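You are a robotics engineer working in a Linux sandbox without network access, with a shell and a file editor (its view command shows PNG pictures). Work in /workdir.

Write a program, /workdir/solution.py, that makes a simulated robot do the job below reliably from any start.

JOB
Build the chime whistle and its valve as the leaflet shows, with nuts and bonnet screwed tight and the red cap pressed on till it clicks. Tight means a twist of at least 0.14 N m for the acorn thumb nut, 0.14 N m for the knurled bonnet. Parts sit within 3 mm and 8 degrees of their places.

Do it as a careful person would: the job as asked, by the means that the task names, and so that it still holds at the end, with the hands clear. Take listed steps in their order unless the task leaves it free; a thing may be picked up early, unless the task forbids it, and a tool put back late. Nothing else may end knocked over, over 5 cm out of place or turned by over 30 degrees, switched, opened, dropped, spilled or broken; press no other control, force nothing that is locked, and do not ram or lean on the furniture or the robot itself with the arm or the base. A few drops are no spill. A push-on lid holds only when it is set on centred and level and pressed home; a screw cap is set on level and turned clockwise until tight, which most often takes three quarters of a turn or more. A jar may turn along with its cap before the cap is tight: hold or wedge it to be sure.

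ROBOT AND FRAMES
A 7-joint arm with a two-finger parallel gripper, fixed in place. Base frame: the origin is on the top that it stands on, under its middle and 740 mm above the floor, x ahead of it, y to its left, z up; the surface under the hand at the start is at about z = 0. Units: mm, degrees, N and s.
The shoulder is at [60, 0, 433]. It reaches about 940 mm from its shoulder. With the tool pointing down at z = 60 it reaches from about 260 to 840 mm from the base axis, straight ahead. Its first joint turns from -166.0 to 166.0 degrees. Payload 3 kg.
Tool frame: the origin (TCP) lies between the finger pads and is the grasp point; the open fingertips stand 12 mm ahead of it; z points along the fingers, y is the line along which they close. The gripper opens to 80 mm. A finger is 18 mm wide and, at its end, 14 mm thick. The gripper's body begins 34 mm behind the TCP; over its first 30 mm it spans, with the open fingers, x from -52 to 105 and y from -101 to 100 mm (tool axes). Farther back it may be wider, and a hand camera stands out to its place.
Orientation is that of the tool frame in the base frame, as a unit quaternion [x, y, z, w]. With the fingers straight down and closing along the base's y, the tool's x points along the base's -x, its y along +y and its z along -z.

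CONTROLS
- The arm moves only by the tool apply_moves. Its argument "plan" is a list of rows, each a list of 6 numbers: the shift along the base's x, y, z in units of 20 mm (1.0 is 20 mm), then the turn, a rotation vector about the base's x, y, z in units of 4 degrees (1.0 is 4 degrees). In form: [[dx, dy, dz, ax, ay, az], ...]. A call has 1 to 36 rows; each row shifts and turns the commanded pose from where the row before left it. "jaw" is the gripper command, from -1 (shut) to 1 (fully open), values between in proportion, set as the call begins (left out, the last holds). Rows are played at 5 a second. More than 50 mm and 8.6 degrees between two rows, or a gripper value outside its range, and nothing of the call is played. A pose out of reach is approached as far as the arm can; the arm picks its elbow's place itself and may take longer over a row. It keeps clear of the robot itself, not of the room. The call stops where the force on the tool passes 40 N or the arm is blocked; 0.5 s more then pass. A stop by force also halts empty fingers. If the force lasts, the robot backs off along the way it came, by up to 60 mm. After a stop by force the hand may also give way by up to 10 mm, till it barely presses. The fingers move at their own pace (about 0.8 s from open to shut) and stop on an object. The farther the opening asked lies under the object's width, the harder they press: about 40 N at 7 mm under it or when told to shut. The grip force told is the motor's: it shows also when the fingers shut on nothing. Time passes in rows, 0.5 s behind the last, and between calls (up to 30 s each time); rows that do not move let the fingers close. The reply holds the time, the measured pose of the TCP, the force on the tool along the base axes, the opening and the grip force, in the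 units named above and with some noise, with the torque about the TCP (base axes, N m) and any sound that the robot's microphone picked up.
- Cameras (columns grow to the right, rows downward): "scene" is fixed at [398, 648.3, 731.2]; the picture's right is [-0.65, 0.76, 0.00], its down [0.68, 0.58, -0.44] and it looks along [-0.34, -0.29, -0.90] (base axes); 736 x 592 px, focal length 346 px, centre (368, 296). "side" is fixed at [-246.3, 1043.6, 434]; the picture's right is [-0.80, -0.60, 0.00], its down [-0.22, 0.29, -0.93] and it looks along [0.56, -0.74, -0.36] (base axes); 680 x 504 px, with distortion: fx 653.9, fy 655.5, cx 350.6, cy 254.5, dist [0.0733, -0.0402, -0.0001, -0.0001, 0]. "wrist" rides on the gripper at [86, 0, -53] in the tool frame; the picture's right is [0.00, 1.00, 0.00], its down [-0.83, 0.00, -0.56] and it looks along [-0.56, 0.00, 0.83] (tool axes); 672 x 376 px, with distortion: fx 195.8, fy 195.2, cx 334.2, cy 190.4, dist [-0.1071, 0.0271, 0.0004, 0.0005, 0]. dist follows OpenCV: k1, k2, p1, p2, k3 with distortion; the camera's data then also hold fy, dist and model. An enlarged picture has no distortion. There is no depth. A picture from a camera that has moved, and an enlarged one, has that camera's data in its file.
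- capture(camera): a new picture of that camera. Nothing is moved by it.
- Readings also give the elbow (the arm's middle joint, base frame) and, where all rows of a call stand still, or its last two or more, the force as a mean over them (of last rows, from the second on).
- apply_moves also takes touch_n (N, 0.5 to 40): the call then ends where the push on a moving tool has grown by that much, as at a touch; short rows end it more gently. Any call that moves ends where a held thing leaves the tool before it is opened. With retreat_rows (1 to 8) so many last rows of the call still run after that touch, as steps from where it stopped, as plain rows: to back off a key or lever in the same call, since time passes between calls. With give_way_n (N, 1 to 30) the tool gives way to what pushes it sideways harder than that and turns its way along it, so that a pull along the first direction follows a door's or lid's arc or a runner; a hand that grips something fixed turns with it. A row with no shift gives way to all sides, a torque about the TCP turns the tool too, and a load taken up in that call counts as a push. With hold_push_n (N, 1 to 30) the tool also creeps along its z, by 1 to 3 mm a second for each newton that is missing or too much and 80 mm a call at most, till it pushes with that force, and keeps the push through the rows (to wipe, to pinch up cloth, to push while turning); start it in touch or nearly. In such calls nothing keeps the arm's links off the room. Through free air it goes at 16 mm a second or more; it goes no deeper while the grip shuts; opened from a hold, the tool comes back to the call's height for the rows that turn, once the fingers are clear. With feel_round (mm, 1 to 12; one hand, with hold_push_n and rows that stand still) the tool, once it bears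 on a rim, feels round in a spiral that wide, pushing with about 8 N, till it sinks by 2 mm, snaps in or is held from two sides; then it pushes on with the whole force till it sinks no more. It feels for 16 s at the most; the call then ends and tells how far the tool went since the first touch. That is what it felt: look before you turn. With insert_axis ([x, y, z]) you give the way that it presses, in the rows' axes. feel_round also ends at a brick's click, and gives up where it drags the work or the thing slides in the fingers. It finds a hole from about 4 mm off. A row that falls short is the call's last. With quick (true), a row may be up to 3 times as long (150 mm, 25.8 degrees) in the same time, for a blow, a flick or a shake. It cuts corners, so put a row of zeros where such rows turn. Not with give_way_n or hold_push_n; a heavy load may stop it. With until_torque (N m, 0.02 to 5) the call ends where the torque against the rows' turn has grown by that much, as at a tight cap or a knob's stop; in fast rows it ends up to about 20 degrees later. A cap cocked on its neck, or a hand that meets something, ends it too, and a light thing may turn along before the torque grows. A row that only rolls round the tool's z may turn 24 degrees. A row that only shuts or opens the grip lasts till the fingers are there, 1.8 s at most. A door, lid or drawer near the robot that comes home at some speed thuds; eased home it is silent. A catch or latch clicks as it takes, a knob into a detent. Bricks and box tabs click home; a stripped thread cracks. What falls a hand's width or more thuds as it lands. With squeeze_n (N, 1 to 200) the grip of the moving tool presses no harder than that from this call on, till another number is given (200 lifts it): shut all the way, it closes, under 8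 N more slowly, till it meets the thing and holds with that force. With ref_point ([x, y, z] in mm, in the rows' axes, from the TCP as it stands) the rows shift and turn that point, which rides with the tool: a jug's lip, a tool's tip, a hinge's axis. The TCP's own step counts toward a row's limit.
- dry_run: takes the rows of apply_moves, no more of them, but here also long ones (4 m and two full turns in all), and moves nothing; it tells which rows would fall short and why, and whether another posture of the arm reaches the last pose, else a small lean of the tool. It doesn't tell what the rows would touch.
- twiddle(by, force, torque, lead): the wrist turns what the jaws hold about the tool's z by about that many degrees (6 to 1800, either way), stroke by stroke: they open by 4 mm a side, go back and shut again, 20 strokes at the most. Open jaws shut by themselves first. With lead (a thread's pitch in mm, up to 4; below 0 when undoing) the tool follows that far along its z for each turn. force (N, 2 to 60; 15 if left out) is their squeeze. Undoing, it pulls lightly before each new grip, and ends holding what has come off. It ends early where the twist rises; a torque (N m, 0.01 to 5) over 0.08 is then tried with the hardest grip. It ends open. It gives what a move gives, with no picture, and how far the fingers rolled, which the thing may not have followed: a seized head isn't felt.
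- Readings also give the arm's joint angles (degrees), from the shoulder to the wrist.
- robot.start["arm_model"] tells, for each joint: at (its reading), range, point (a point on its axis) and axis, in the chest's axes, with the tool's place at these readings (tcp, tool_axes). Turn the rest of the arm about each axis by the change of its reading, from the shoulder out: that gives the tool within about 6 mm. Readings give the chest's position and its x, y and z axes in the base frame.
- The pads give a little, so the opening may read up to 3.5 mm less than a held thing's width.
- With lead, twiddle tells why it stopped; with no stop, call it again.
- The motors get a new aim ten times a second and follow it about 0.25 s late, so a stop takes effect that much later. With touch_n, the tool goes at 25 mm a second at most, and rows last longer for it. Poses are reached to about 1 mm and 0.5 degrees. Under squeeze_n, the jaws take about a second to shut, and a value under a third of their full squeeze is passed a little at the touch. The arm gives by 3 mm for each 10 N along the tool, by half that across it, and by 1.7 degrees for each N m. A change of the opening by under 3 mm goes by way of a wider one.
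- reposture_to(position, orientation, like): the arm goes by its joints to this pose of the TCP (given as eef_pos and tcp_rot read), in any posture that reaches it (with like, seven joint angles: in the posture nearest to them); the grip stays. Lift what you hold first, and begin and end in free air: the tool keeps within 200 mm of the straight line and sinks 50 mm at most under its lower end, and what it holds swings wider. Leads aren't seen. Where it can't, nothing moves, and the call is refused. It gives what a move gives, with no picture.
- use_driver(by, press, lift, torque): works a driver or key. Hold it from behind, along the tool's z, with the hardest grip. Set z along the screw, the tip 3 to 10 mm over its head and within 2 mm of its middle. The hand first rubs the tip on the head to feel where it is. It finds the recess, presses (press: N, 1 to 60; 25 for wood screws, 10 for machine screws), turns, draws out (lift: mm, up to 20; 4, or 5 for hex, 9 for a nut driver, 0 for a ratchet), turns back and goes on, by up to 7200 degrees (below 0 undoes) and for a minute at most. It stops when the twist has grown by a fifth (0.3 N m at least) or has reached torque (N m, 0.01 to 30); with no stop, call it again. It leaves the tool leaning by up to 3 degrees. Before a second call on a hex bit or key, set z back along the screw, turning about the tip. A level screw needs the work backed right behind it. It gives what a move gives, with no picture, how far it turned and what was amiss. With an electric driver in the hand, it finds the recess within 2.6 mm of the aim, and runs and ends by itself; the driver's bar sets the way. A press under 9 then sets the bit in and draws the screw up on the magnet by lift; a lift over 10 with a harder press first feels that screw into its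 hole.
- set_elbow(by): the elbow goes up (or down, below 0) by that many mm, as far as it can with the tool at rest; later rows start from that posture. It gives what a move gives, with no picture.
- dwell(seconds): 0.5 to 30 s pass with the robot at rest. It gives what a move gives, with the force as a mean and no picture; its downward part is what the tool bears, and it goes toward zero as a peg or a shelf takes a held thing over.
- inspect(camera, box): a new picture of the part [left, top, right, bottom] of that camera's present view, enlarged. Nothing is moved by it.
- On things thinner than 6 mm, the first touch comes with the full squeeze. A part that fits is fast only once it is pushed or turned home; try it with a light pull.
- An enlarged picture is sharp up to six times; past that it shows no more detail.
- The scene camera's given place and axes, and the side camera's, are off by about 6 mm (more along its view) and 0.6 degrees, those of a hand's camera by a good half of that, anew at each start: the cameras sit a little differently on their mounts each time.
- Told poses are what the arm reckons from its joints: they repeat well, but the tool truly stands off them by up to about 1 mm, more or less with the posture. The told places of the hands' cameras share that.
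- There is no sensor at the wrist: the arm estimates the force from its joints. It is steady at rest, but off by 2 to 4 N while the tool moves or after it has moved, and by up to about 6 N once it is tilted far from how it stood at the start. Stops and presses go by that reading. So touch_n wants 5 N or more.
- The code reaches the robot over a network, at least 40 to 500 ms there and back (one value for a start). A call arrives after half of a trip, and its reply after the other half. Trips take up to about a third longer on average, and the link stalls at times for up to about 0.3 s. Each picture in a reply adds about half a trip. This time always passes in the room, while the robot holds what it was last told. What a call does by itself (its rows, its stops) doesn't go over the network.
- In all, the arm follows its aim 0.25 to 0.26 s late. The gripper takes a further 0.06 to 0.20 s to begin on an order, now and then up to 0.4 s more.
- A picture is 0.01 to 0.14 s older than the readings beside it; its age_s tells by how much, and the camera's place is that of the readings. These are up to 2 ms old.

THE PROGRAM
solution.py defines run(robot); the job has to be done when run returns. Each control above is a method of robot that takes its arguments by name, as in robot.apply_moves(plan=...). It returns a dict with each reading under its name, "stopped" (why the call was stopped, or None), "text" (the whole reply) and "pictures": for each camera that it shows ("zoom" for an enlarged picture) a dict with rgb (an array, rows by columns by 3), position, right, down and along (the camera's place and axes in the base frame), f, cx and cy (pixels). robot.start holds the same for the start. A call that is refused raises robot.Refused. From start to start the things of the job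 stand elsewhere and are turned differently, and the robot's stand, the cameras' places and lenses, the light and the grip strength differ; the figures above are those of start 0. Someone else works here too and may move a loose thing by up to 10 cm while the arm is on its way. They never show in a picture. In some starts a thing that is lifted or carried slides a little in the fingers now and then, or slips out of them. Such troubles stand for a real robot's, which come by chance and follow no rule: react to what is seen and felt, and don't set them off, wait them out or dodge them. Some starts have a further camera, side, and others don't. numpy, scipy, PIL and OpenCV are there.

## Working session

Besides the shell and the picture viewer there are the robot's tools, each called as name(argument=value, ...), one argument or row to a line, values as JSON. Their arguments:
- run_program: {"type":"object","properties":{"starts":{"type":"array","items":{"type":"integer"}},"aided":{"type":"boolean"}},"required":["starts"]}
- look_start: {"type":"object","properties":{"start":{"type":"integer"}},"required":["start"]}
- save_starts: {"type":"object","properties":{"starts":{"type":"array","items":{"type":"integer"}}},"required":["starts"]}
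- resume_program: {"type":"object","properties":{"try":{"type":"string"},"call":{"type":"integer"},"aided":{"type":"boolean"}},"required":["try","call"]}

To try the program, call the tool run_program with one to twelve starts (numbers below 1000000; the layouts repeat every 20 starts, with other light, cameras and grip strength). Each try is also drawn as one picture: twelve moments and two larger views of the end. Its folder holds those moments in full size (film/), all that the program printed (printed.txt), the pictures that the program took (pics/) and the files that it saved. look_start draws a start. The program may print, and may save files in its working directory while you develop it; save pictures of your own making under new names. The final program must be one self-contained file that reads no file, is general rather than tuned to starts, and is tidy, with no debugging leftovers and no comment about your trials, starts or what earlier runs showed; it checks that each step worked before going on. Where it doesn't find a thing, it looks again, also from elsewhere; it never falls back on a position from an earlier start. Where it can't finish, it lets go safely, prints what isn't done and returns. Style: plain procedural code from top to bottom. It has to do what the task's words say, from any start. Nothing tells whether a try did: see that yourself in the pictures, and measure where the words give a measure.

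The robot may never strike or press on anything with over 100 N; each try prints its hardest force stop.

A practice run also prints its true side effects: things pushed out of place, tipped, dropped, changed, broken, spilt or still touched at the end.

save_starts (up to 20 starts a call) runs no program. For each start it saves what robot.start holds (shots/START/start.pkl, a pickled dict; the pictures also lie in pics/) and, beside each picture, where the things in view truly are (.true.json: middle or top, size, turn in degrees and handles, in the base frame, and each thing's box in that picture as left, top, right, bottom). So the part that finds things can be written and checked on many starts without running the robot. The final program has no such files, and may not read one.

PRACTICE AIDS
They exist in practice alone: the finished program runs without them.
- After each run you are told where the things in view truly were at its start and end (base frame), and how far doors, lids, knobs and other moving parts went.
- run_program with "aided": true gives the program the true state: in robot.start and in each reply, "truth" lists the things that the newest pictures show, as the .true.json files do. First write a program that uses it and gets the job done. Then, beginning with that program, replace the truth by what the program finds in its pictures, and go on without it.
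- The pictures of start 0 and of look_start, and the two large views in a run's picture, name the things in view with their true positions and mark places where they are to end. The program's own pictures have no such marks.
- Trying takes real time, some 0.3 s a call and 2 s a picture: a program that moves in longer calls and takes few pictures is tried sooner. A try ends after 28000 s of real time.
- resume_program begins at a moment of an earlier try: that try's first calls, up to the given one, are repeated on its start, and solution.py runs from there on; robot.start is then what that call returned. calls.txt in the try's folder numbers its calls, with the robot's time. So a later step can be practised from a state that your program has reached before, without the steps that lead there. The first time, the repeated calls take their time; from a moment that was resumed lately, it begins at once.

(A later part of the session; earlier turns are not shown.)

```bash
cd /workdir && ls && wc -l src/*.py && cat build.sh && cat src/00_head.py src/10_shapes.py src/12_fixtures.py src/15_hand.py
```

```text
__pycache__
build.sh
core.py
dev
mont.py
pics
runs
shots
solution.py
src
src_old1
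start0
    11 src/00_head.py
    58 src/10_shapes.py
    47 src/12_fixtures.py
    19 src/15_hand.py
   105 src/20_geom.py
   219 src/30_camera.py
    30 src/32_colour.py
    37 src/35_models.py
    53 src/40_arm.py
    84 src/42_room.py
    97 src/45_furniture.py
   179 src/47_parts.py
   159 src/50_motion.py
   164 src/55_survey.py
   204 src/60_plan.py
   148 src/65_take.py
   125 src/70_fit.py
    87 src/80_screw.py
    82 src/90_run.py
  1908 total
cd /workdir; for f in src/*.py; do cat $f; echo; echo; done | cat -s | python3 -c "
import sys,re
t=sys.stdin.read().rstrip()+'\n'
t=re.sub(r'\n+(def |# -{20})',r'\n\n\n\1',t)
t=re.sub(r'(# -{20}[^\n]*)\n+',r'\1\n\n',t)
t=re.sub(r'(\n    [^\n]*)\n\n([A-Z_]+ = )',r'\1\n\n\n\2',t)
print(t,end='')" > core.py
"""Builds the chime whistle and its valve in the order that the leaflet shows."""

from functools import lru_cache

import cv2
import numpy as np
from scipy.spatial.distance import cdist
from scipy.spatial.transform import Rotation

UP = np.array([0.0, 0.0, 1.0])
CIRCLE = np.column_stack([np.cos(np.arange(20) * np.pi / 10), np.sin(np.arange(20) * np.pi / 10)])
# ---------------------------------------------------------------- the kit

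def turned(profile, pieces, colour, filled=0.9, crisp=1.0, sway=0.7, **more):
    """A lathe-turned part. The profile runs (radius, height) from the foot up the outside and back
    down the inside; pieces are the height ranges in which the outside is convex."""
    profile = np.array(profile, float)
    along = np.roll(profile, -1, 0) - profile
    normal = np.column_stack([along[:, 1], -along[:, 0]]) / np.linalg.norm(along, axis=1)[:, None]
    radius, height = profile.max(0)
    solid = np.zeros((int(height * 10) + 3, int(radius * 10) + 3), np.uint8)
    cv2.fillPoly(solid, [np.rint(profile * 10 + [0, 1]).astype(np.int32)], 1)
    solid = cv2.erode(solid, np.ones((3, 3), np.uint8))
    outside = profile[:np.flatnonzero(profile[:, 1] == height)[0] + 1]
    rings = []
    for low, high, widest in pieces:
        ring = outside[(outside[:, 1] >= low) & (outside[:, 1] <= high) & (outside[:, 0] <= widest)]
        rings.append(np.vstack([np.column_stack([r * CIRCLE, np.full(len(CIRCLE), h)]) for r, h in ring]))
    sharp = (normal * np.roll(normal, 1, 0)).sum(1) < 0.8
    skin = [a + (b - a) * share for a, b in zip(outside, outside[1:])
            for share in np.linspace(0, 1, int(np.linalg.norm(b - a) / 6) + 1, endpoint=False)] + [outside[-1]]
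    skin = np.array([(r * x, r * y, h) for r, h in skin for x, y in CIRCLE[::1 if r > 7 else 2]])
    return dict(profile=profile, normal=normal, sharp=sharp & (profile[:, 0] > 0.5), solid=solid, rings=rings, skin=skin,
                radius=radius, height=height, colour=colour, filled=filled, crisp=crisp, sway=sway, **more)


def chamber(r):
    profile = [(3.5, 0), (8, 0), (8, 2), (4 + 0.52 * r, 6.6), (r, 11.5), (r, 21), (r - 2, 21), (r - 2, 12), (3.5, 12)]
    return turned(profile, [(0, 21, r)], 'brass', kind='chamber', grips=[(h, 2 * r) for h in (16.5, 13, 9)],
                  rest=93 - np.degrees(np.arctan2(r - 8, 11.5)), sway=6)


def spindle(r, h):
    profile = [(3.5, 0), (6.5, 0), (6.5, 6.5), (r, 6.5), (r, 9.5), (6.5, 9.5), (6.5, h), (3.5, h)]
    return turned(profile, [(0, h, 6.5), (6.5, 9.5, r)], 'brass', kind='spindle', grips=[(h - 12, 13), (h - 24, 13)],
                  rest=90 + np.degrees(np.arctan2(r - 6.5, h - 9.5)))


def bell(r, h):
    profile = [(r - 1.5, 0), (r, 0), (r, h - 7.5), (r + 0.4, h - 6.5), (r - 0.2, h - 5.5), (r - 0.3, h - 3), (r - 1.3, h - 1.2),
               (r - 3, h - 0.3), (r - 5, h), (3.5, h), (3.5, h - 3), (r - 1.5, h - 3)]
    return turned(profile, [(0, h, r + 1)], 'brass', kind='bell', grips=[(z, 2 * r) for z in (h - 15, h - 24, 14)], rest=90)


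SHAPES = {
    'small chamber': chamber(13), 'middle chamber': chamber(16), 'large chamber': chamber(19),
    'small spindle': spindle(10.5, 57), 'middle spindle': spindle(13.5, 70), 'large spindle': spindle(16.5, 84),
    'small bell': bell(13, 45), 'middle bell': bell(16, 58), 'large bell': bell(19, 72),
    'nut': turned([(3.3, 0), (10.1, 0), (10.1, 10), (9, 11), (5.5, 11), (3.6, 13), (5.2, 14.8), (6, 17), (5.6, 19.5),
                   (3.8, 22.3), (0.6, 25), (0, 25), (0, 10), (3.3, 10)],
                  [(0, 11, 11), (13, 25, 7)], 'brass', kind='nut', grips=[(6, 20.2), (8, 20.2)], rest=117, sway=3),
    'spring': turned([(4.5, 0), (5.75, 0), (5.75, 30), (4.5, 30)], [(0, 30, 6)], 'steel', 0.7, kind='spring', grips=[(24, 11.5)], rest=90),
    'plunger': turned([(0, 0), (3, 0), (4, 1), (4, 9), (6.3, 9), (6.3, 18), (3, 18), (3, 43.5), (2.5, 44), (0, 44)],
                      [(0, 9, 4), (9, 18, 7), (18, 44, 3)], 'steel', 0.35, 0.72, kind='plunger', grips=[(33, 6), (14, 12.4)], rest=97),
    'bonnet': turned([(9.2, 0), (13, 0), (13, 30), (10.5, 33), (3.5, 33), (3.5, 24), (9.2, 24)],
                     [(0, 33, 13)], 'brass', kind='bonnet', grips=[(25, 26), (29, 26), (12, 26)], rest=90),
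    'cap': turned([(3, 0), (11, 0), (11, 11), (10, 13), (7, 14.5), (0.1, 15), (0, 15), (0, 9), (3, 9)],
                  [(0, 15, 11)], 'red', kind='cap', grips=[(7, 22), (10, 22), (4, 22)], rest=90, sway=6),
}
SIZES = ('small', 'middle', 'large')
STUDS = {'small': (-92.0, 0, 113.0), 'middle': (-36.0, 0, 126.4), 'large': (26.0, 0, 140.0)}
VALVE = np.array([92.0, 0, 64.0])
PLATE = np.array([(-124.5, -44.6, 0), (124.5, 44.6, 11.7)])
BAR = np.array([(-111.8, -13.2, 11.7), (109.3, 13.2, 31.8)])
FITTINGS = [(turned([(0, 0), (3, 0), (3, z - 34), (1.6, z - 32), (0, z - 32)], [(0, z, 3)], 'steel'), np.array([x, 0, 32.0]))
            for x, _, z in STUDS.values()]
FITTINGS.append((turned([(0, 0), (12, 0), (12, 24.5), (9, 24.5), (9, 31), (8, 32), (6.7, 32), (6.7, 12), (0, 12)],
                        [(0, 24.5, 12), (24.5, 32, 9)], 'copper'), VALVE - 32 * UP))
STAND = np.array([(-220, -135, 55), (155, 225, 102)], float)
BOARD = np.array([(-150, -110, 0), (150, 110, 10)], float)
PEGS = np.array([(x, y) for x in (-100, 100) for y in (-72, 0, 72)] + [(0, -55), (0, 55)], float)
LEAFLET = np.array([(0, -205, 0), (0, 205, 306)], float)
LEAFLET_LEAN = 27.0
EASEL = np.array([(60, -211, 0), (220, 211, 120)], float)
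WALL = 220.0
MAP_STEP = 5.0
MAP = np.dstack(np.meshgrid(np.arange(-500, 1000, MAP_STEP), np.arange(-950, 950, MAP_STEP)))


def step(title, name, onto, bare, entry, inside, home, drop=0.0, **more):
    """A step of the leaflet. The part goes onto something of which the top bare mm can be seen. Entry,
    inside and home are heights of its foot: as it meets that, as it is surely on, and as it sits.
    It may be let go up to drop mm short of home."""
    over = onto[1] + onto[0]['height'] * UP
    return dict(title=title, name=name, onto=onto, over=over, bare=bare, entry=entry, inside=inside, home=home, drop=drop, **more)


def leaflet_steps():
    studs = [(size, stud, STUDS[size][2]) for size, stud in zip(SIZES, FITTINGS)]
    steps = [step(f'{size} chamber', f'{size} chamber', stud, 20, tip, tip - 8, 31.8, 66) for size, stud, tip in studs]
    steps += [step(f'{size} spindle', f'{size} spindle', stud, 20, tip, tip - 8, 44.2, 20) for size, stud, tip in studs]
    for size, stud, tip in studs:
        entry = tip + 3 - SHAPES[f'{size} bell']['height']
        steps.append(step(f'{size} bell', f'{size} bell', stud, 10, entry, entry - 5, 61.0, 2))
    for size, stud, tip in studs:
        tight = 61.0 + SHAPES[f'{size} bell']['height']
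        steps.append(step(f'nut on the {size} bell', 'nut', stud, 6, tip, tip + 2, tip - 1.5, tight=tight, grip=(15,)))
    spring, plunger = SHAPES['spring'], SHAPES['plunger']
    return steps + [
        step('spring', 'spring', FITTINGS[3], 8, 64, 59, 44, 10),
        step('plunger', 'plunger', (spring, VALVE - 20 * UP), 6, 74, 70, 65.5),
        step('bonnet', 'bonnet', (plunger, VALVE + 2 * UP), 18, 86, 62.7, 60.3, tight=56.5, grip=(27, 30, 33, 35, 37)),
        step('red cap', 'cap', (plunger, VALVE - 1.5 * UP), 12, 106.5, 105, 100)]


STEPS = leaflet_steps()
EDGE_CONTRAST = 0.012
HOVER = 65.0
FINE_SPANS = (1.5, 1, 0.7, 0.5, 0.3, 0.25)
SQUEEZE = {'nut': 28, 'bonnet': 24}
COLOURS = {'brass': (7, 61), 'red': (7, 33), 'steel': (3, 23)}  # the least and the greatest width of a part's patch
TILE = (174, 35, 494, 215)
SURE, DOUBTFUL = 0.55, 0.25


def hand_boxes(opening):
    """The hand as boxes in the tool frame: fingers first, then body, camera and wrist."""
    gap = opening / 2
    boxes = []
    for x, inner, outer, back, front in ((9, 0, 14, -10, 12), (10, 7, 21, -22, -10), (10.5, 12, 26.5, -34, -22)):
        boxes += [((-x, gap + inner, back), (x, gap + outer, front)), ((-x, -gap - outer, back), (x, -gap - inner, front))]
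    boxes += [((-21, -102, -70), (21, 102, -34)), ((-32, -104, -128), (32, 104, -62)), ((-53, -18, -88), (-20, 18, -41)),
              ((72, -15, -90), (113, 15, -46)), ((30, -7, -102), (80, 7, -66)), ((-46, -46, -260), (46, 46, -104)),
              ((-72, -90, -150), (72, 0, -104))]
    return np.array(boxes, float)
```

```bash
cd /workdir && cat src/20_geom.py src/30_camera.py src/32_colour.py src/35_models.py
```

```text
# ---------------------------------------------------------------- geometry

def unit(v):
    v = np.asarray(v, float)
    return v / np.maximum(np.linalg.norm(v, axis=-1, keepdims=True), 1e-9)


def turn(axis, degrees):
    """Rotation matrices about the x, y or z axis (0, 1 or 2)."""
    a = np.radians(np.asarray(degrees, float))
    i, j = (axis + 1) % 3, (axis + 2) % 3
    m = np.zeros(a.shape + (3, 3))
    m[..., axis, axis] = 1
    m[..., i, i] = m[..., j, j] = np.cos(a)
    m[..., j, i] = np.sin(a)
    m[..., i, j] = -np.sin(a)
    return m


def spin(vector):
    """The rotation matrix of a rotation vector given in degrees."""
    return Rotation.from_rotvec(np.array(vector, float), degrees=True).as_matrix()


def spin_of(matrix):
    return Rotation.from_matrix(matrix).as_rotvec(degrees=True)


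def angle_between(a, b):
    return np.degrees(np.arccos(np.clip(np.dot(unit(a), unit(b)), -1, 1)))


def heading(v):
    return np.degrees(np.arctan2(v[1], v[0]))


def pointing(azimuth, tilt):
    """The unit vector that leans from upright by tilt, towards azimuth."""
    return turn(2, azimuth) @ turn(1, tilt) @ UP


def frame_about(axis, towards=(1.0, 0.013, 0.007)):
    first = unit(towards - np.dot(towards, axis) * axis)
    return np.column_stack([first, np.cross(axis, first), axis])


def tool_frame(azimuth, tilt=0.0):
    """The tool pointing down with its camera towards azimuth; a positive tilt raises the camera."""
    return turn(2, azimuth) @ turn(1, -np.asarray(tilt, float)) @ np.diag([1.0, -1.0, -1.0])


def placed(pose, points):
    """Points given in the frame of a level thing at pose (x, y, yaw), in the base frame."""
    return np.asarray(points, float) @ turn(2, pose[2]).T + [pose[0], pose[1], 0]


def relative(pose, points):
    return (np.asarray(points, float) - [pose[0], pose[1], 0]) @ turn(2, pose[2])


def corners(low, high):
    return np.array([[x, y, z] for x in (low[0], high[0]) for y in (low[1], high[1]) for z in (low[2], high[2])], float)


def box_distance(points, low, high):
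    """Signed distance of points from an axis-parallel box."""
    d = np.maximum(low - points, points - high)
    return np.linalg.norm(np.maximum(d, 0), axis=-1) + np.minimum(d.max(-1), 0)


def crosses_box(points, eye, low, high):
    """Whether the line of sight from each point to the eye passes through an axis-parallel box."""
    way = eye - points
    way = np.where(np.abs(way) < 1e-9, 1e-9, way)
    a, b = (low - points) / way, (high - points) / way
    return np.maximum(np.minimum(a, b).max(-1), 0) < np.minimum(np.maximum(a, b).min(-1), 1)


def box_edges(low, high, step, eye=None):
    """Points along a box's edges and their directions; with an eye, only those that it can see."""
    points, tangents = [np.zeros((0, 3))], [np.zeros((0, 3))]
    for k in range(3):
        i, j = (k + 1) % 3, (k + 2) % 3
        count = max(1, int((high[k] - low[k]) / step))
        for a, b in ((low, low), (low, high), (high, low), (high, high)):
            if eye is None or any(eye[n] < low[n] if side is low else eye[n] > high[n] for n, side in ((i, a), (j, b))):
                line = np.zeros((count, 3))
                line[:, k], line[:, i], line[:, j] = low[k] + (np.arange(count) + 0.5) / count * (high[k] - low[k]), a[i], b[j]
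                points.append(line)
                tangents.append(np.tile(np.eye(3)[k], (count, 1)))
    return np.vstack(points), np.vstack(tangents)


def behind_part(shape, foot, axis, points, eye):
    """Whether a turned part, taken as a stack of cylinders, hides points from the eye."""
    frame = frame_about(axis)
    start, way = (points - foot) @ frame, (eye - points) @ frame
    way[:, 2] += 1e-6
    nearest = -(start[:, :2] * way[:, :2]).sum(1) / np.maximum((way[:, :2] ** 2).sum(1), 1e-9)
    hidden = np.zeros(len(points), bool)
    for ring in shape['rings']:
        ends = np.sort((np.array([[ring[:, 2].min()], [ring[:, 2].max()]]) - start[:, 2]) / way[:, 2], 0).clip(0, 1)
        closest = start[:, :2] + np.clip(nearest, *ends)[:, None] * way[:, :2]
        hidden |= (ends[1] > ends[0]) & (np.linalg.norm(closest, axis=1) < ring[:, 0].max() + 0.3)
    return hidden
# ---------------------------------------------------------------- pictures

def as_view(picture):
    """A picture with its camera: told_p and told_R as reported, p and R as corrected."""
    axes = np.array([picture['right'], picture['down'], picture['along']], float)
    u, _, vt = np.linalg.svd(axes)
    place = np.array(picture['position'], float)
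    return dict(rgb=np.asarray(picture['rgb']), p=place, R=u @ vt, told_p=place, told_R=u @ vt,
                f=np.array([picture['f'], picture.get('fy', picture['f'])], float),
                c=np.array([picture['cx'], picture['cy']], float) - 0.5, dist=picture.get('dist'))


def correct(view, error):
    """Applies a mounting error (shift in mm, turn in degrees, both in the camera's axes)."""
    view['p'] = view['told_p'] + error[:3] @ view['told_R']
    view['R'] = spin(error[3:]) @ view['told_R']
    return view


def project(view, points):
    """Pixel places of points; those behind the camera come to lie far outside the picture."""
    q = (np.asarray(points, float) - view['p']) @ view['R'].T
    xy = q[..., :2] / np.maximum(q[..., 2:], 1e-3)
    if view['dist'] is not None:
        r2 = np.minimum((xy ** 2).sum(-1, keepdims=True), 4.0)
        xy = xy * (1 + view['dist'][0] * r2 + view['dist'][1] * r2 ** 2)
    return np.clip(xy * view['f'] + view['c'], -2e4, 2e4)


def sight(view, pixels):
    """Unit rays through pixels."""
    seen = (np.asarray(pixels, float) - view['c']) / view['f']
    xy = seen
    if view['dist'] is not None:
        for _ in range(12):
            r2 = np.minimum((xy ** 2).sum(-1, keepdims=True), 4.0)
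            xy = seen / (1 + view['dist'][0] * r2 + view['dist'][1] * r2 ** 2)
    return unit(xy @ view['R'][:2] + view['R'][2])


def at_height(view, pixels, z):
    rays = sight(view, pixels)
    return view['p'] + rays * ((z - view['p'][2]) / np.minimum(rays[..., 2:], -1e-3))


def in_picture(view, pixels, border=0):
    height, width = view['rgb'].shape[:2]
    return np.all((pixels >= border) & (pixels <= [width - 1 - border, height - 1 - border]), -1)


def sample(image, pixels):
    """Interpolated values of an image at pixel places; zero outside it."""
    flat = pixels.reshape(-1, 2).astype(np.float32)
    count = len(flat)
    flat = np.vstack([flat, np.zeros((-count % 512 + 512, 2), np.float32)]).reshape(-1, 512, 2)
    values = cv2.remap(image, flat, None, cv2.INTER_LINEAR)
    return values.reshape((-1,) + image.shape[2:])[:count].reshape(pixels.shape[:-1] + image.shape[2:])


def gradients(view):
    """Colour gradients in which changes of hue count for more than changes of brightness."""
    if 'gradients' not in view:
        log = np.log(cv2.GaussianBlur(view['rgb'].astype(np.float32), (0, 0), 1.2) + 12)
        tone = np.dstack([0.6 * log.mean(2), 1.5 * (log[..., 0] - log[..., 1]), log[..., 2] - log[..., :2].mean(2)])
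        view['gradients'] = [cv2.Sobel(tone, cv2.CV_32F, dx, 1 - dx, scale=0.125) for dx in (1, 0)]
    return view['gradients']


# ---------------------------------------------------------------- fitting models to edges

def outline(shape, foot, axis, eye, step=1.0):
    """Points on the edges of a turned part that can be seen from the eye, and their directions."""
    frame = frame_about(axis, eye - foot + 1e-6)
    far, _, high = (eye - foot) @ frame
    profile, normal = shape['profile'], shape['normal']
    points, tangents = [], []
    for k, (r, h) in enumerate(profile):
        phi = np.linspace(0, 2 * np.pi, max(12, int(2 * np.pi * r / step)), endpoint=False)
        facing = [n[0] * (far * np.cos(phi) - r) + n[1] * (high - h) > 0 for n in (normal[k - 1], normal[k])]
        phi = phi[(facing[0] | facing[1]) if shape['sharp'][k] else (facing[0] != facing[1]) & (r > 0.5)]
        points.append(np.column_stack([r * np.cos(phi), r * np.sin(phi), np.full(len(phi), h)]))
        tangents.append(np.column_stack([-np.sin(phi), np.cos(phi), 0 * phi]))
        dr, dh = profile[(k + 1) % len(profile)] - profile[k]
        cosine = (r * normal[k, 0] - normal[k, 1] * (high - h)) / (far * normal[k, 0] + 1e-9)
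        if dh > 0 and abs(cosine) < 1:
            count = max(1, int(np.hypot(dr, dh) / step))
            share = (np.arange(count)[:, None] + 0.5) / count
            for sine in (np.sqrt(1 - cosine ** 2), -np.sqrt(1 - cosine ** 2)):
                way = np.array([dr * cosine, dr * sine, dh])
                points.append([r * cosine, r * sine, h] + share * way)
                tangents.append(np.tile(unit(way), (count, 1)))
    points, tangents = np.vstack(points), np.vstack(tangents)
    reach = np.arange(0.8, np.hypot(2 * shape['radius'], shape['height']), 0.7)
    path = points[:, None] + unit([far, 0, high] - points)[:, None] * reach[:, None]
    rows = np.clip(np.rint(path[..., 2] * 10 + 1).astype(int), 0, shape['solid'].shape[0] - 1)
    columns = np.minimum(np.rint(np.hypot(path[..., 0], path[..., 1]) * 10).astype(int), shape['solid'].shape[1] - 1)
    clear = ~shape['solid'][rows, columns].any(1)
    return foot + points[clear] @ frame.T, tangents[clear] @ frame.T


def edge_profiles(view, points, tangents, span):
    """Edge strength across model edges, span mm to either side of each."""
    pixels = project(view, points)
    along = unit(project(view, points + 0.2 * tangents) - pixels)
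    across = along[:, ::-1] * [1, -1]
    scale = view['f'][0] / np.median((points - view['p']) @ view['R'][2])
    offsets = np.arange(-int(span * scale) - 3, int(span * scale) + 4, 1.0)
    spots = pixels[:, None] + offsets[:, None] * across[:, None]
    slope = 0
    for slide in (-2, 0, 2):
        gx, gy = (sample(g, spots + slide * along[:, None]) for g in gradients(view))
        slope = slope + gx * across[:, None, :1] + gy * across[:, None, 1:]
    strength = np.linalg.norm(slope, axis=2) / 3 * in_picture(view, spots, 3)
    return pixels, across, offsets, strength, scale


def fit_edges(views, model, start, prior, spans, keep=None):
    """Fits parameters so that the model's edges lie on the pictures' edges.

    model(view, values) gives visible edge points, their directions and a function that projects
    those points for other values. prior holds how far each value may be expected to stray from
    start; spans are the search widths in mm, round by round. Gives the values, the share of the
    model's edges that found support, and the values' standard errors."""
    values, prior = np.array(start, float), np.array(prior, float)
    support, normal = 0.0, np.diag(prior ** -2)
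    for span in spans:
        rows = []
        for view in views:
            points, tangents, reproject = model(view, values)
            use = in_picture(view, project(view, points), 4) & ~behind_hand(view, points)
            if keep is not None:
                use &= keep(view, points)
            if use.sum() < 8:
                continue
            pixels, across, offsets, strength, scale = edge_profiles(view, points[use], tangents[use], 2 * span)
            left, middle, right = strength[:, :-2], strength[:, 1:-1], strength[:, 2:]
            peak = (middle > left) & (middle >= right)
            where = offsets[1:-1] + 0.5 * np.clip((right - left) / np.maximum(2 * middle - left - right, 1e-6), -1, 1)
            worth = peak * middle ** 2 / (middle ** 2 + EDGE_CONTRAST ** 2)
            jacobian = np.stack([((reproject(values + 0.01 * e)[use] - pixels) * across).sum(1) / 0.01
                                 for e in np.eye(len(values))], 1)
            rows.append((jacobian / scale, where / scale, worth, np.full(len(pixels), np.hypot(span, 0.7 / scale))))
        if not rows:
            return values, 0.0, prior
        change = np.zeros(len(values))
        for _ in range(5):
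            normal, pull, found = np.diag(prior ** -2), (start - values) / prior ** 2, []
            for jacobian, where, worth, width in rows:
                vote = worth * np.exp(-0.5 * ((where - (jacobian @ change)[:, None]) / width[:, None]) ** 2)
                found.append(vote.max(1))
                vote = vote / (vote.sum(1, keepdims=True) + 0.3) / (8 * width[:, None] ** 2)
                normal += jacobian.T @ (jacobian * vote.sum(1)[:, None])
                pull += jacobian.T @ (vote * where).sum(1)
            change = np.linalg.solve(normal, pull)
        values = values + change
        support = np.concatenate(found).mean()
    return values, support, np.sqrt(np.diag(np.linalg.inv(normal)))


def behind_hand(view, points):
    """Whether the fingers or the gripper's body hide points in a picture from the wrist."""
    hidden = np.zeros(points.shape[:-1], bool)
    if 'tool' in view:
        p, R, opening = view['tool']
        local, eye = (points - p) @ R, (view['p'] - p) @ R
        for low, high in hand_boxes(opening)[:7]:
            hidden |= crosses_box(local, eye, low - 0.7, high + 0.7)
    return hidden


def paint(view, image, points, value):
    """Fills the outline of a convex body, or of as much of it as lies before the camera."""
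    depth = (points - view['p']) @ view['R'][2] - 8
    a, b = np.nonzero((depth[:, None] > 0) & (depth < 0))
    points = np.vstack([points[depth > 0], points[a] + (points[b] - points[a]) * (depth[a] / (depth[a] - depth[b]))[:, None]])
    if len(points):
        cv2.fillConvexPoly(image, cv2.convexHull(np.rint(project(view, points)).astype(np.int32)), value)


def uncovered(view):
    """A mask of the pixels that do not show the hand."""
    if 'uncovered' not in view:
        view['uncovered'] = np.ones(view['rgb'].shape[:2], np.float32)
        p, R, opening = view['tool']
        for low, high in hand_boxes(opening)[:7]:
            paint(view, view['uncovered'], p + box_edges(low - 1.5, high + 1.5, 10)[0] @ R.T, 0)
    return view['uncovered']


def part_model(shape, pose_of, step=1.0):
    """The edge model of a turned part whose foot and axis are pose_of(values)."""
    def model(view, values):
        foot, axis = pose_of(values)
        points, tangents = outline(shape, foot, axis, view['p'], step)

        def reproject(other):
            new_foot, new_axis = pose_of(other)
            return project(view, new_foot + (points - foot) + np.cross(np.cross(axis, new_axis), points - foot))
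        return points, tangents, reproject
    return model


def best_shift(view, points, tangents, span):
    """The shift across the line of sight, of up to span mm, that lays edges best on the picture."""
    use = in_picture(view, project(view, points), 4) & ~behind_hand(view, points)
    if use.sum() < 8:
        return np.zeros(3)
    points = points[use]
    pixels = project(view, points)
    across = unit(project(view, points + 0.2 * tangents[use]) - pixels)[:, ::-1] * [1, -1]
    scale = view['f'][0] / np.median((points - view['p']) @ view['R'][2])
    steps = np.arange(-span * scale, span * scale + 1, max(1.5, span * scale / 24))
    shifts = np.stack(np.meshgrid(steps, steps), -1).reshape(-1, 2)
    every = max(1, len(pixels) // 200)
    gx, gy = (sample(g, pixels[::every] + shifts[:, None]) for g in gradients(view))
    strength = ((gx * across[::every, :1] + gy * across[::every, 1:]) ** 2).sum(2)
    other = ((gx * across[::every, 1:] - gy * across[::every, :1]) ** 2).sum(2)
    score = (strength / (strength + 3 * other + EDGE_CONTRAST ** 2)).mean(1)
    return shifts[score.argmax()] / scale @ view['R'][:2]
# ---------------------------------------------------------------- colours

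def ramp(values, zero, one):
    return np.clip((values - zero) / (one - zero), 0, 1)


def chroma(rgb):
    """Red and blue against green, and green itself, as logarithms."""
    log = np.log(cv2.GaussianBlur(rgb.astype(np.float32), (0, 0), 0.9) + 6)
    return np.dstack([log[..., 0] - log[..., 1], log[..., 2] - log[..., 1], log[..., 1]])


def table_colour(views):
    """The colour of the green table top, against which all other colours are told."""
    tones = np.vstack([chroma(view['rgb'])[::3, ::3].reshape(-1, 3) for view in views])
    return np.median(tones[(tones[:, 0] + tones[:, 1] < -0.2) & (tones[:, 0] < -0.07)], 0).astype(np.float32)


def colours(cell, view):
    """How much each pixel looks like each material, from 0 to 1."""
    if 'colours' not in view:
        red, blue, light = np.moveaxis(chroma(view['rgb']) - cell['green'], 2, 0)
        yellow = ramp(blue, -0.11, -0.22) * ramp(red, 0.0, 0.08)
        plain = ramp(blue, 0.16, 0.07) * (1 - yellow)
        grey = ramp(blue, 0.07, 0.16) * ramp(red, 0.48, 0.34)
        rust = ramp(red, 0.47, 0.55) * ramp(blue, 0.04, -0.04)
        view['colours'] = dict(table=plain * ramp(red, 0.22, 0.1), wood=plain * ramp(red, 0.22, 0.32) * (1 - rust), grey=grey,
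                               paper=grey * ramp(light, -0.15, 0.1), steel=grey * ramp(light, -1.1, -0.6),
                               brass=np.maximum(yellow, rust), red=ramp(red, 0.55, 0.9) * ramp(blue, -0.2, -0.05))
    return view['colours']
def manifold_edges(cell, eye):
    """The edges of the manifold and of what is built on it that can be seen from the eye, in its own frame."""
    things = FITTINGS + [(SHAPES[part['name']], part['foot']) for part in cell['built']]
    edges = [box_edges(low, high, 4, eye) for low, high in (PLATE, BAR)]
    edges = [(points[points[:, 2] > box[0, 2]], ways[points[:, 2] > box[0, 2]]) for (points, ways), box in zip(edges, (PLATE, BAR))]
    edges += [outline(shape, foot, UP, eye, 1.2) for shape, foot in things]
    points, tangents = (np.vstack(column) for column in zip(*edges))
    owner = np.repeat(np.arange(len(edges)), [len(edge[0]) for edge in edges]) - 2
    hidden = crosses_box(points, eye, BAR[0] + 0.5, BAR[1] - 0.5)
    for k, (shape, foot) in enumerate(things):
        hidden |= (owner != k) & behind_part(shape, foot, UP, points, eye)
    return points[~hidden], tangents[~hidden]


def fit_manifold(cell, views, pose, prior, spans, keep=None):
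    """Fits the manifold's x, y, yaw and z and the six figures of the camera's mounting error."""
    def model(view, values):
        correct(view, values[4:])
        points, tangents = manifold_edges(cell, relative(values, view['p']) - values[3] * UP)

        def reproject(other):
            return project(correct(dict(view), other[4:]), placed(other, points) + other[3] * UP)
        return placed(values, points) + values[3] * UP, tangents @ turn(2, values[2]).T, reproject
    return fit_edges(views, model, np.concatenate([pose[:3], [0], cell['error']]), prior, spans, keep)


def fit_part(views, part, prior, spans, frame=None, keep=None):
    """Fits a part's middle (three figures, along frame) and the turn of its axis about frame's axes."""
    shape, centre = SHAPES[part['name']], middle(part)
    frame = np.eye(3) if frame is None else frame

    def pose_of(values):
        axis = spin(frame @ values[3:]) @ part['axis']
        return centre + frame @ values[:3] - axis * shape['height'] / 2, axis
    values, support, _ = fit_edges(views, part_model(shape, pose_of), np.zeros(6), prior, spans, keep)
    foot, axis = pose_of(values)
    return dict(part, foot=foot, axis=axis), support
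```

```bash
cd /workdir && cat src/40_arm.py src/42_room.py src/45_furniture.py
```

```text
# ---------------------------------------------------------------- the arm and the room around it

SHOULDER = np.array([60.0, 0.0, 433.0])
LIMITS = np.array([[-163, 163], [-98, 98], [-163, 163], [8, 173], [-163, 163], [-32, 178], [-207, 117]], float)
LINKS = [(0, 0, 0), (0, 0, -90), (0, 316, 90), (82.5, 0, 90), (-82.5, 384, -90), (0, 0, 90), (88, 0, 90)]
FLANGE = 207.0
ARM_BALLS = np.array([(2, 0, 0, -70, 65), (2, 82, 40, 0, 65), (3, 0, 0, 40, 65), (4, 0, 0, -240, 62), (4, 0, 35, -165, 55),
                      (4, 0, 80, -85, 42), (4, 0, 70, 0, 62), (5, 0, 0, 0, 58), (5, 88, 35, 0, 56), (5, 88, -25, 0, 52)])



def forward(joints):
    """Origins and axes of the seven links and of the tool, for rows of joint readings."""
    angles = np.asarray(joints, float) * [1, 1, 1, -1, 1, -1, 1] + [0, 0, 0, 0, 0, 180, 180]
    p = np.broadcast_to(SHOULDER, angles.shape[:-1] + (3,))
    R = np.broadcast_to(np.eye(3), angles.shape[:-1] + (3, 3))
    points, frames = [], []
    for k, (a, d, twist) in enumerate(LINKS):
        p = p + a * R[..., 0]
        R = R @ turn(0, twist) @ turn(2, angles[..., k])
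        p = p + d * R[..., 2]
        points.append(p)
        frames.append(R)
    return np.stack(points + [p + FLANGE * R[..., 2]], -2), np.stack(frames + [R], -3)


def inverse(p, R, last=np.arange(-206.0, 117.0, 2.0)):
    """All postures that reach a tool pose, one family for each angle of the last joint."""
    R6 = R @ turn(2, -(last + 180)) @ turn(0, -90)
    wrist = p - FLANGE * R[:, 2] - 88 * R6[..., 0]
    back = np.einsum('nji,nj->ni', R6, SHOULDER - wrist)
    upper, lower = np.hypot(316, 82.5), np.hypot(384, 82.5)
    with np.errstate(invalid='ignore'):
        inner = np.arccos((upper ** 2 + lower ** 2 - (back ** 2).sum(1)) / (2 * upper * lower))
        q4 = inner - np.arctan2(82.5, 316) - np.arctan2(82.5, 384) - np.pi
        across = 82.5 - 82.5 * np.cos(q4) - 316 * np.sin(q4)
        along = -384 + 82.5 * np.sin(q4) - 316 * np.cos(q4)
        spread = np.arccos(along / np.hypot(back[:, 0], back[:, 1]))
    found = []
    for side in (1, -1):
        q6 = np.arctan2(back[:, 0], back[:, 1]) + side * spread
        R5 = R6 @ turn(2, -np.degrees(q6)) @ turn(0, -90)
        local = np.einsum('nji,nj->ni', R5, SHOULDER - wrist)
        q5 = np.arctan2(-local[:, 1] * np.sign(across), local[:, 0] * np.sign(across))
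        R3 = R5 @ turn(2, -np.degrees(q5)) @ turn(0, 90) @ turn(2, -np.degrees(q4)) @ turn(0, -90)
        for flip in (1, -1):
            q1 = np.arctan2(flip * R3[:, 1, 2], flip * R3[:, 0, 2])
            q2 = flip * np.arccos(np.clip(R3[:, 2, 2], -1, 1))
            q3 = np.arctan2(flip * R3[:, 2, 1], -flip * R3[:, 2, 0])
            q = np.degrees(np.stack([q1, q2, q3, -q4, q5, np.pi - q6], 1))
            found.append(np.column_stack([(q + 180) % 360 - 180, last]))
    found = np.vstack(found)
    return found[np.all((found > LIMITS[:, 0]) & (found < LIMITS[:, 1]), 1)]
def surface(part):
    """Points on the outside of a part, in the frame that its foot and axis are given in."""
    return part['foot'] + SHAPES[part['name']]['skin'] @ frame_about(part['axis']).T


def middle(part):
    return part['foot'] + part['axis'] * SHAPES[part['name']]['height'] / 2


def room_of(cell, without=None, pegs=True):
    """What the robot must keep off: big things as blocks, small things as points."""
    blocks = [(np.zeros(3), np.eye(3), np.array([(-3000, -3000, -500), (3000, 3000, 0.3)])), (np.zeros(3), np.eye(3), STAND)]
    points = [np.zeros((0, 3))] + [surface(part) for part in cell['loose'] if part is not without]
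    if cell['wall'] is not None:
        blocks.append((placed(cell['wall'], np.zeros(3)), turn(2, cell['wall'][2]), np.array([(-12, -3000, 0), (3000, 3000, 3000)])))
    if cell['leaflet'] is not None:
        origin, R = placed(cell['leaflet'], np.zeros(3)), turn(2, cell['leaflet'][2])
        blocks.append((origin, R @ turn(1, LEAFLET_LEAN), LEAFLET + [(-6, -6, 0), (60, 6, 8)]))
        blocks.append((origin, R, EASEL))
    for board in cell['boards']:
        blocks.append((placed(board, np.zeros(3)), turn(2, board[2]), BOARD))
        points += [placed(board, [(x + dx, y + dy, z) for x, y in PEGS for dx, dy in 4 * CIRCLE[::5] for z in (16, 23, 30)])] * pegs
    if cell['manifold'] is not None:
        pose = cell['manifold']
        blocks += [(placed(pose, np.zeros(3)), turn(2, pose[2]), box) for box in (PLATE, BAR + [(0, 0, 0), (17, 0, 0)])]
        points += [placed(pose, foot + shape['skin']) for shape, foot in FITTINGS]
        points += [placed(pose, surface(part)) for part in cell['built']]
    return [np.array(column, float) for column in zip(*blocks)], np.vstack(points)


def block_distance(room, points):
    origins, frames, boxes = room[0]
    return box_distance((points - origins[:, None]) @ frames, boxes[:, :1], boxes[:, 1:]).min(0)


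@lru_cache(maxsize=None)
def hand_model(opening):
    """The hand's boxes, with a margin on all but the fingers, and points along their edges."""
    boxes = hand_boxes(opening)
    boxes[6:] += [[-1.5], [1.5]]
    points = [box_edges(low, high, step=6 if k < 6 else 22)[0] for k, (low, high) in enumerate(boxes)]
    return boxes, np.vstack(points + [corners(low, high) for low, high in boxes])


def hand_clearance(room, p, R, opening):
    boxes, skin = hand_model(int(np.ceil(opening)))
    skin = p + skin @ R.T
    column = np.maximum(np.hypot(*(skin - SHOULDER)[:, :2].T) - 85, skin[:, 2] - 520).min()
    near = (room[1] - p) @ R
    near = near[np.all((near > [-95, -125, -280]) & (near < [135, 125, 35]), 1)]
    return min(block_distance(room, skin).min(), column, box_distance(near[:, None], boxes[:, 0], boxes[:, 1]).min(initial=25))


def arm_clearance(room, postures):
    """How far the arm above the hand stays from the room, for rows of joint readings."""
    origins, frames = forward(postures)
    link = ARM_BALLS[:, 0]
    balls = origins[:, link] + np.einsum('nbij,bj->nbi', frames[:, link], ARM_BALLS[:, 1:4])
    gap = block_distance(room, balls.reshape(-1, 3)).reshape(balls.shape[:2])
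    gap[:, 6:] = np.minimum(gap, np.maximum(np.linalg.norm((balls - SHOULDER)[..., :2], axis=2) - 85, balls[..., 2] - 520))[:, 6:]
    low = balls[..., 2] < 260
    if low.any() and len(room[1]):
        gap[low] = np.minimum(gap[low], np.linalg.norm(balls[low][:, None] - room[1][::7], axis=2).min(1))
    return (gap - ARM_BALLS[:, 4]).min(1) - 8


def strain(postures):
    """How awkward postures are: twisted, near a joint's stop or nearly stretched out."""
    slack = np.minimum(postures - LIMITS[:, 0], LIMITS[:, 1] - postures)
    return (np.abs(postures[:, 2]) / 40 + np.abs(postures[:, 4]) / 100 + ((np.maximum(10 - slack, 0) / 6) ** 2).sum(1)
            + (np.maximum(48 - postures[:, 3], 0) / 7) ** 2 + np.maximum(np.abs(postures[:, 0]) - 115, 0) / 10)


def posture_for(room, p, R, near=None, weight=0.002):
    """The easiest posture for a tool pose that keeps the arm clear, and its cost; or None."""
    postures = inverse(p, R)
    cost = strain(postures) + (0 if near is None else weight * np.abs(postures - near).sum(1))
    order = np.argsort(cost)
    for batch in (order[:1], order[1:60:3]):
        if len(batch):
            clear = batch[arm_clearance(room, postures[batch]) > 0]
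            if len(clear):
                return postures[clear[0]], cost[clear[0]]
    return None
# ---------------------------------------------------------------- finding the big things

def disc(size):
    return cv2.getStructuringElement(cv2.MORPH_ELLIPSE, (size, size))


def from_above(cell, views, colour, z):
    """A map of one material at height z, put together from several pictures."""
    points = np.dstack([MAP, np.full(MAP.shape[:2], float(z))])
    total, weights = 0.4e-4, 1e-4
    for view in views:
        pixels = project(view, points)
        weight = (sample(uncovered(view), pixels) > 0.99) * (600 / np.linalg.norm(points - view['p'], axis=2)) ** 6
        total, weights = total + weight * sample(colours(cell, view)[colour], pixels), weights + weight
    return (total / weights).astype(np.float32)


def best_place(patches, yaws, allowed):
    """The pose (x, y, yaw) at which rectangular patches, each with its own map, add up to most."""
    count = int(max(np.hypot(*np.abs(box).max(0)) for _, box in patches) / MAP_STEP) + 1
    offsets = MAP_STEP * np.dstack(np.meshgrid(*[np.arange(-count, count + 1)] * 2))
    crop = tuple(slice(max(0, index.min() - count), index.max() + count) for index in np.nonzero(allowed))
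    best = (-np.inf, None)
    for yaw in yaws:
        local, kernels = offsets @ turn(2, yaw)[:2, :2], {}
        for layer, (low, high) in patches:
            inside = np.all((local > low) & (local < high), 2).astype(np.float32)
            kernels[id(layer)] = layer, kernels.get(id(layer), (0, 0))[1] + inside / (inside.sum() * len(patches))
        score = allowed[crop] * sum(cv2.filter2D(layer[crop], -1, kernel, borderType=cv2.BORDER_CONSTANT) for layer, kernel in kernels.values())
        if score.max() > best[0]:
            best = score.max(), np.append(MAP[crop].reshape(-1, 2)[score.argmax()], yaw)
    return best


def strips(half_x, half_y, inner, outer):
    """Four strips along the sides of a rectangle, from inner to outer mm outside it."""
    return [np.array(box) * side for side in (1, -1) for box in (
        [(half_x + inner, -half_y), (half_x + outer, half_y)][::side], [(-half_x, half_y + inner), (half_x, half_y + outer)][::side])]


def near(place, reach):
    return np.linalg.norm(MAP - place[:2], axis=2) < reach


def fit_leaflet(views, pose, spans):
    points, tangents = (column @ turn(1, LEAFLET_LEAN).T for column in box_edges(*LEAFLET, 8))

    def model(view, values):
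        return placed(values, points), tangents @ turn(2, values[2]).T, lambda other: project(view, placed(other, points))
    return fit_edges(views, model, pose, [10, 10, 3], spans)[0]


def fit_board(views, pose, prior, spans):
    """Fits a board to its upper edges and, in enlarged pictures, to its lower ones too."""
    def model(view, values):
        points, tangents = box_edges(*BOARD, 5, relative(values, view['p']))
        use = points[:, 2] > (-1 if view['dist'] is None else 9)
        return placed(values, points[use]), tangents[use] @ turn(2, values[2]).T, lambda other: project(view, placed(other, points[use]))
    values, support, _ = fit_edges(views, model, pose, prior, spans)
    return values if support > 0.5 else pose


def find_manifold(cell, views, allowed, least):
    """The manifold's place, with its two ends not yet told apart; None if it is not in the pictures."""
    ground = from_above(cell, views, 'table', 0) + from_above(cell, views, 'wood', 10)
    plate, bar = from_above(cell, views, 'grey', PLATE[1, 2]), from_above(cell, views, 'brass', BAR[1, 2])
    patches = [(plate, box) for box in strips(*PLATE[1, :2], -20, -3)[1::2]] + [(bar, np.array([(-85, -11), (85, 11)]))] * 2
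    score, pose = best_place(patches + [(ground, box) for box in strips(*PLATE[1, :2], 6, 22)], np.arange(0, 180, 5), allowed)
    return pose if score > least else None


def find_furniture(cell, views):
    """Finds the leaflet on its easel, the wall behind it and the two boards."""
    table, wood, paper = (from_above(cell, views, *layer) for layer in (('table', 0), ('wood', BOARD[1, 2]), ('paper', 0)))
    ground, half = table + wood, LEAFLET[1, 1]
    patches = [(paper, np.array([(2, y), (22, y + half / 2)])) for y in np.arange(-2, 2) * half / 2]
    patches += [(ground, np.array([(-22, -half), (-3, half)]))] * 3
    patches += [(ground, np.array([(-5, y), (10, y + 25)])) for y in (-half - 35, half + 10)]
    away = heading(cell['manifold'] - SHOULDER)
    facing = [best_place(patches, [yaw], near(placed([*cell['manifold'][:2], yaw], [230, 0, 0]), 210)) for yaw in away + np.arange(-90, 91, 3)]
    score, pose = max(facing, key=lambda found: found[0])
    cell['leaflet'] = fit_leaflet(views, pose, [20, 14, 10, 7, 5, 3, 2]) if score > 0.6 else None
    patches = [(table, np.array([(-25, -520), (0, 520)])), (1 - ground, np.array([(0, -520), (25, 520)]))]
    behind = placed(pose, [WALL, 0, 0])
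    cell['wall'] = best_place(patches, pose[2] + np.arange(-12, 13), near(behind, 130))[1]
    top = cv2.morphologyEx((ground > 0.3).astype(np.uint8), cv2.MORPH_CLOSE, disc(25)) & near(cell['manifold'], 900)
    level = np.dstack([MAP, np.zeros(MAP.shape[:2])])
    sheet = relative(pose, level)
    top &= (relative(cell['wall'], level)[..., 0] < 0) & ((sheet[..., 0] < 10) | (np.abs(sheet[..., 1]) > half))
    cell['table'], cell['boards'] = (top & (box_distance(MAP, *STAND[:, :2]) > -40)).astype(np.float32), []
    allowed = near(cell['manifold'], 600)
    for _ in range(2):
        patches = [(wood, box) for box in strips(*BOARD[1, :2], -30, -2)] + [(table, box) for box in strips(*BOARD[1, :2], 2, 16)]
        score, pose = best_place(patches, np.arange(0, 180, 4), allowed)
        if score > 0.55:
            cell['boards'].append(pose)
            allowed &= ~near(pose, 220)
```

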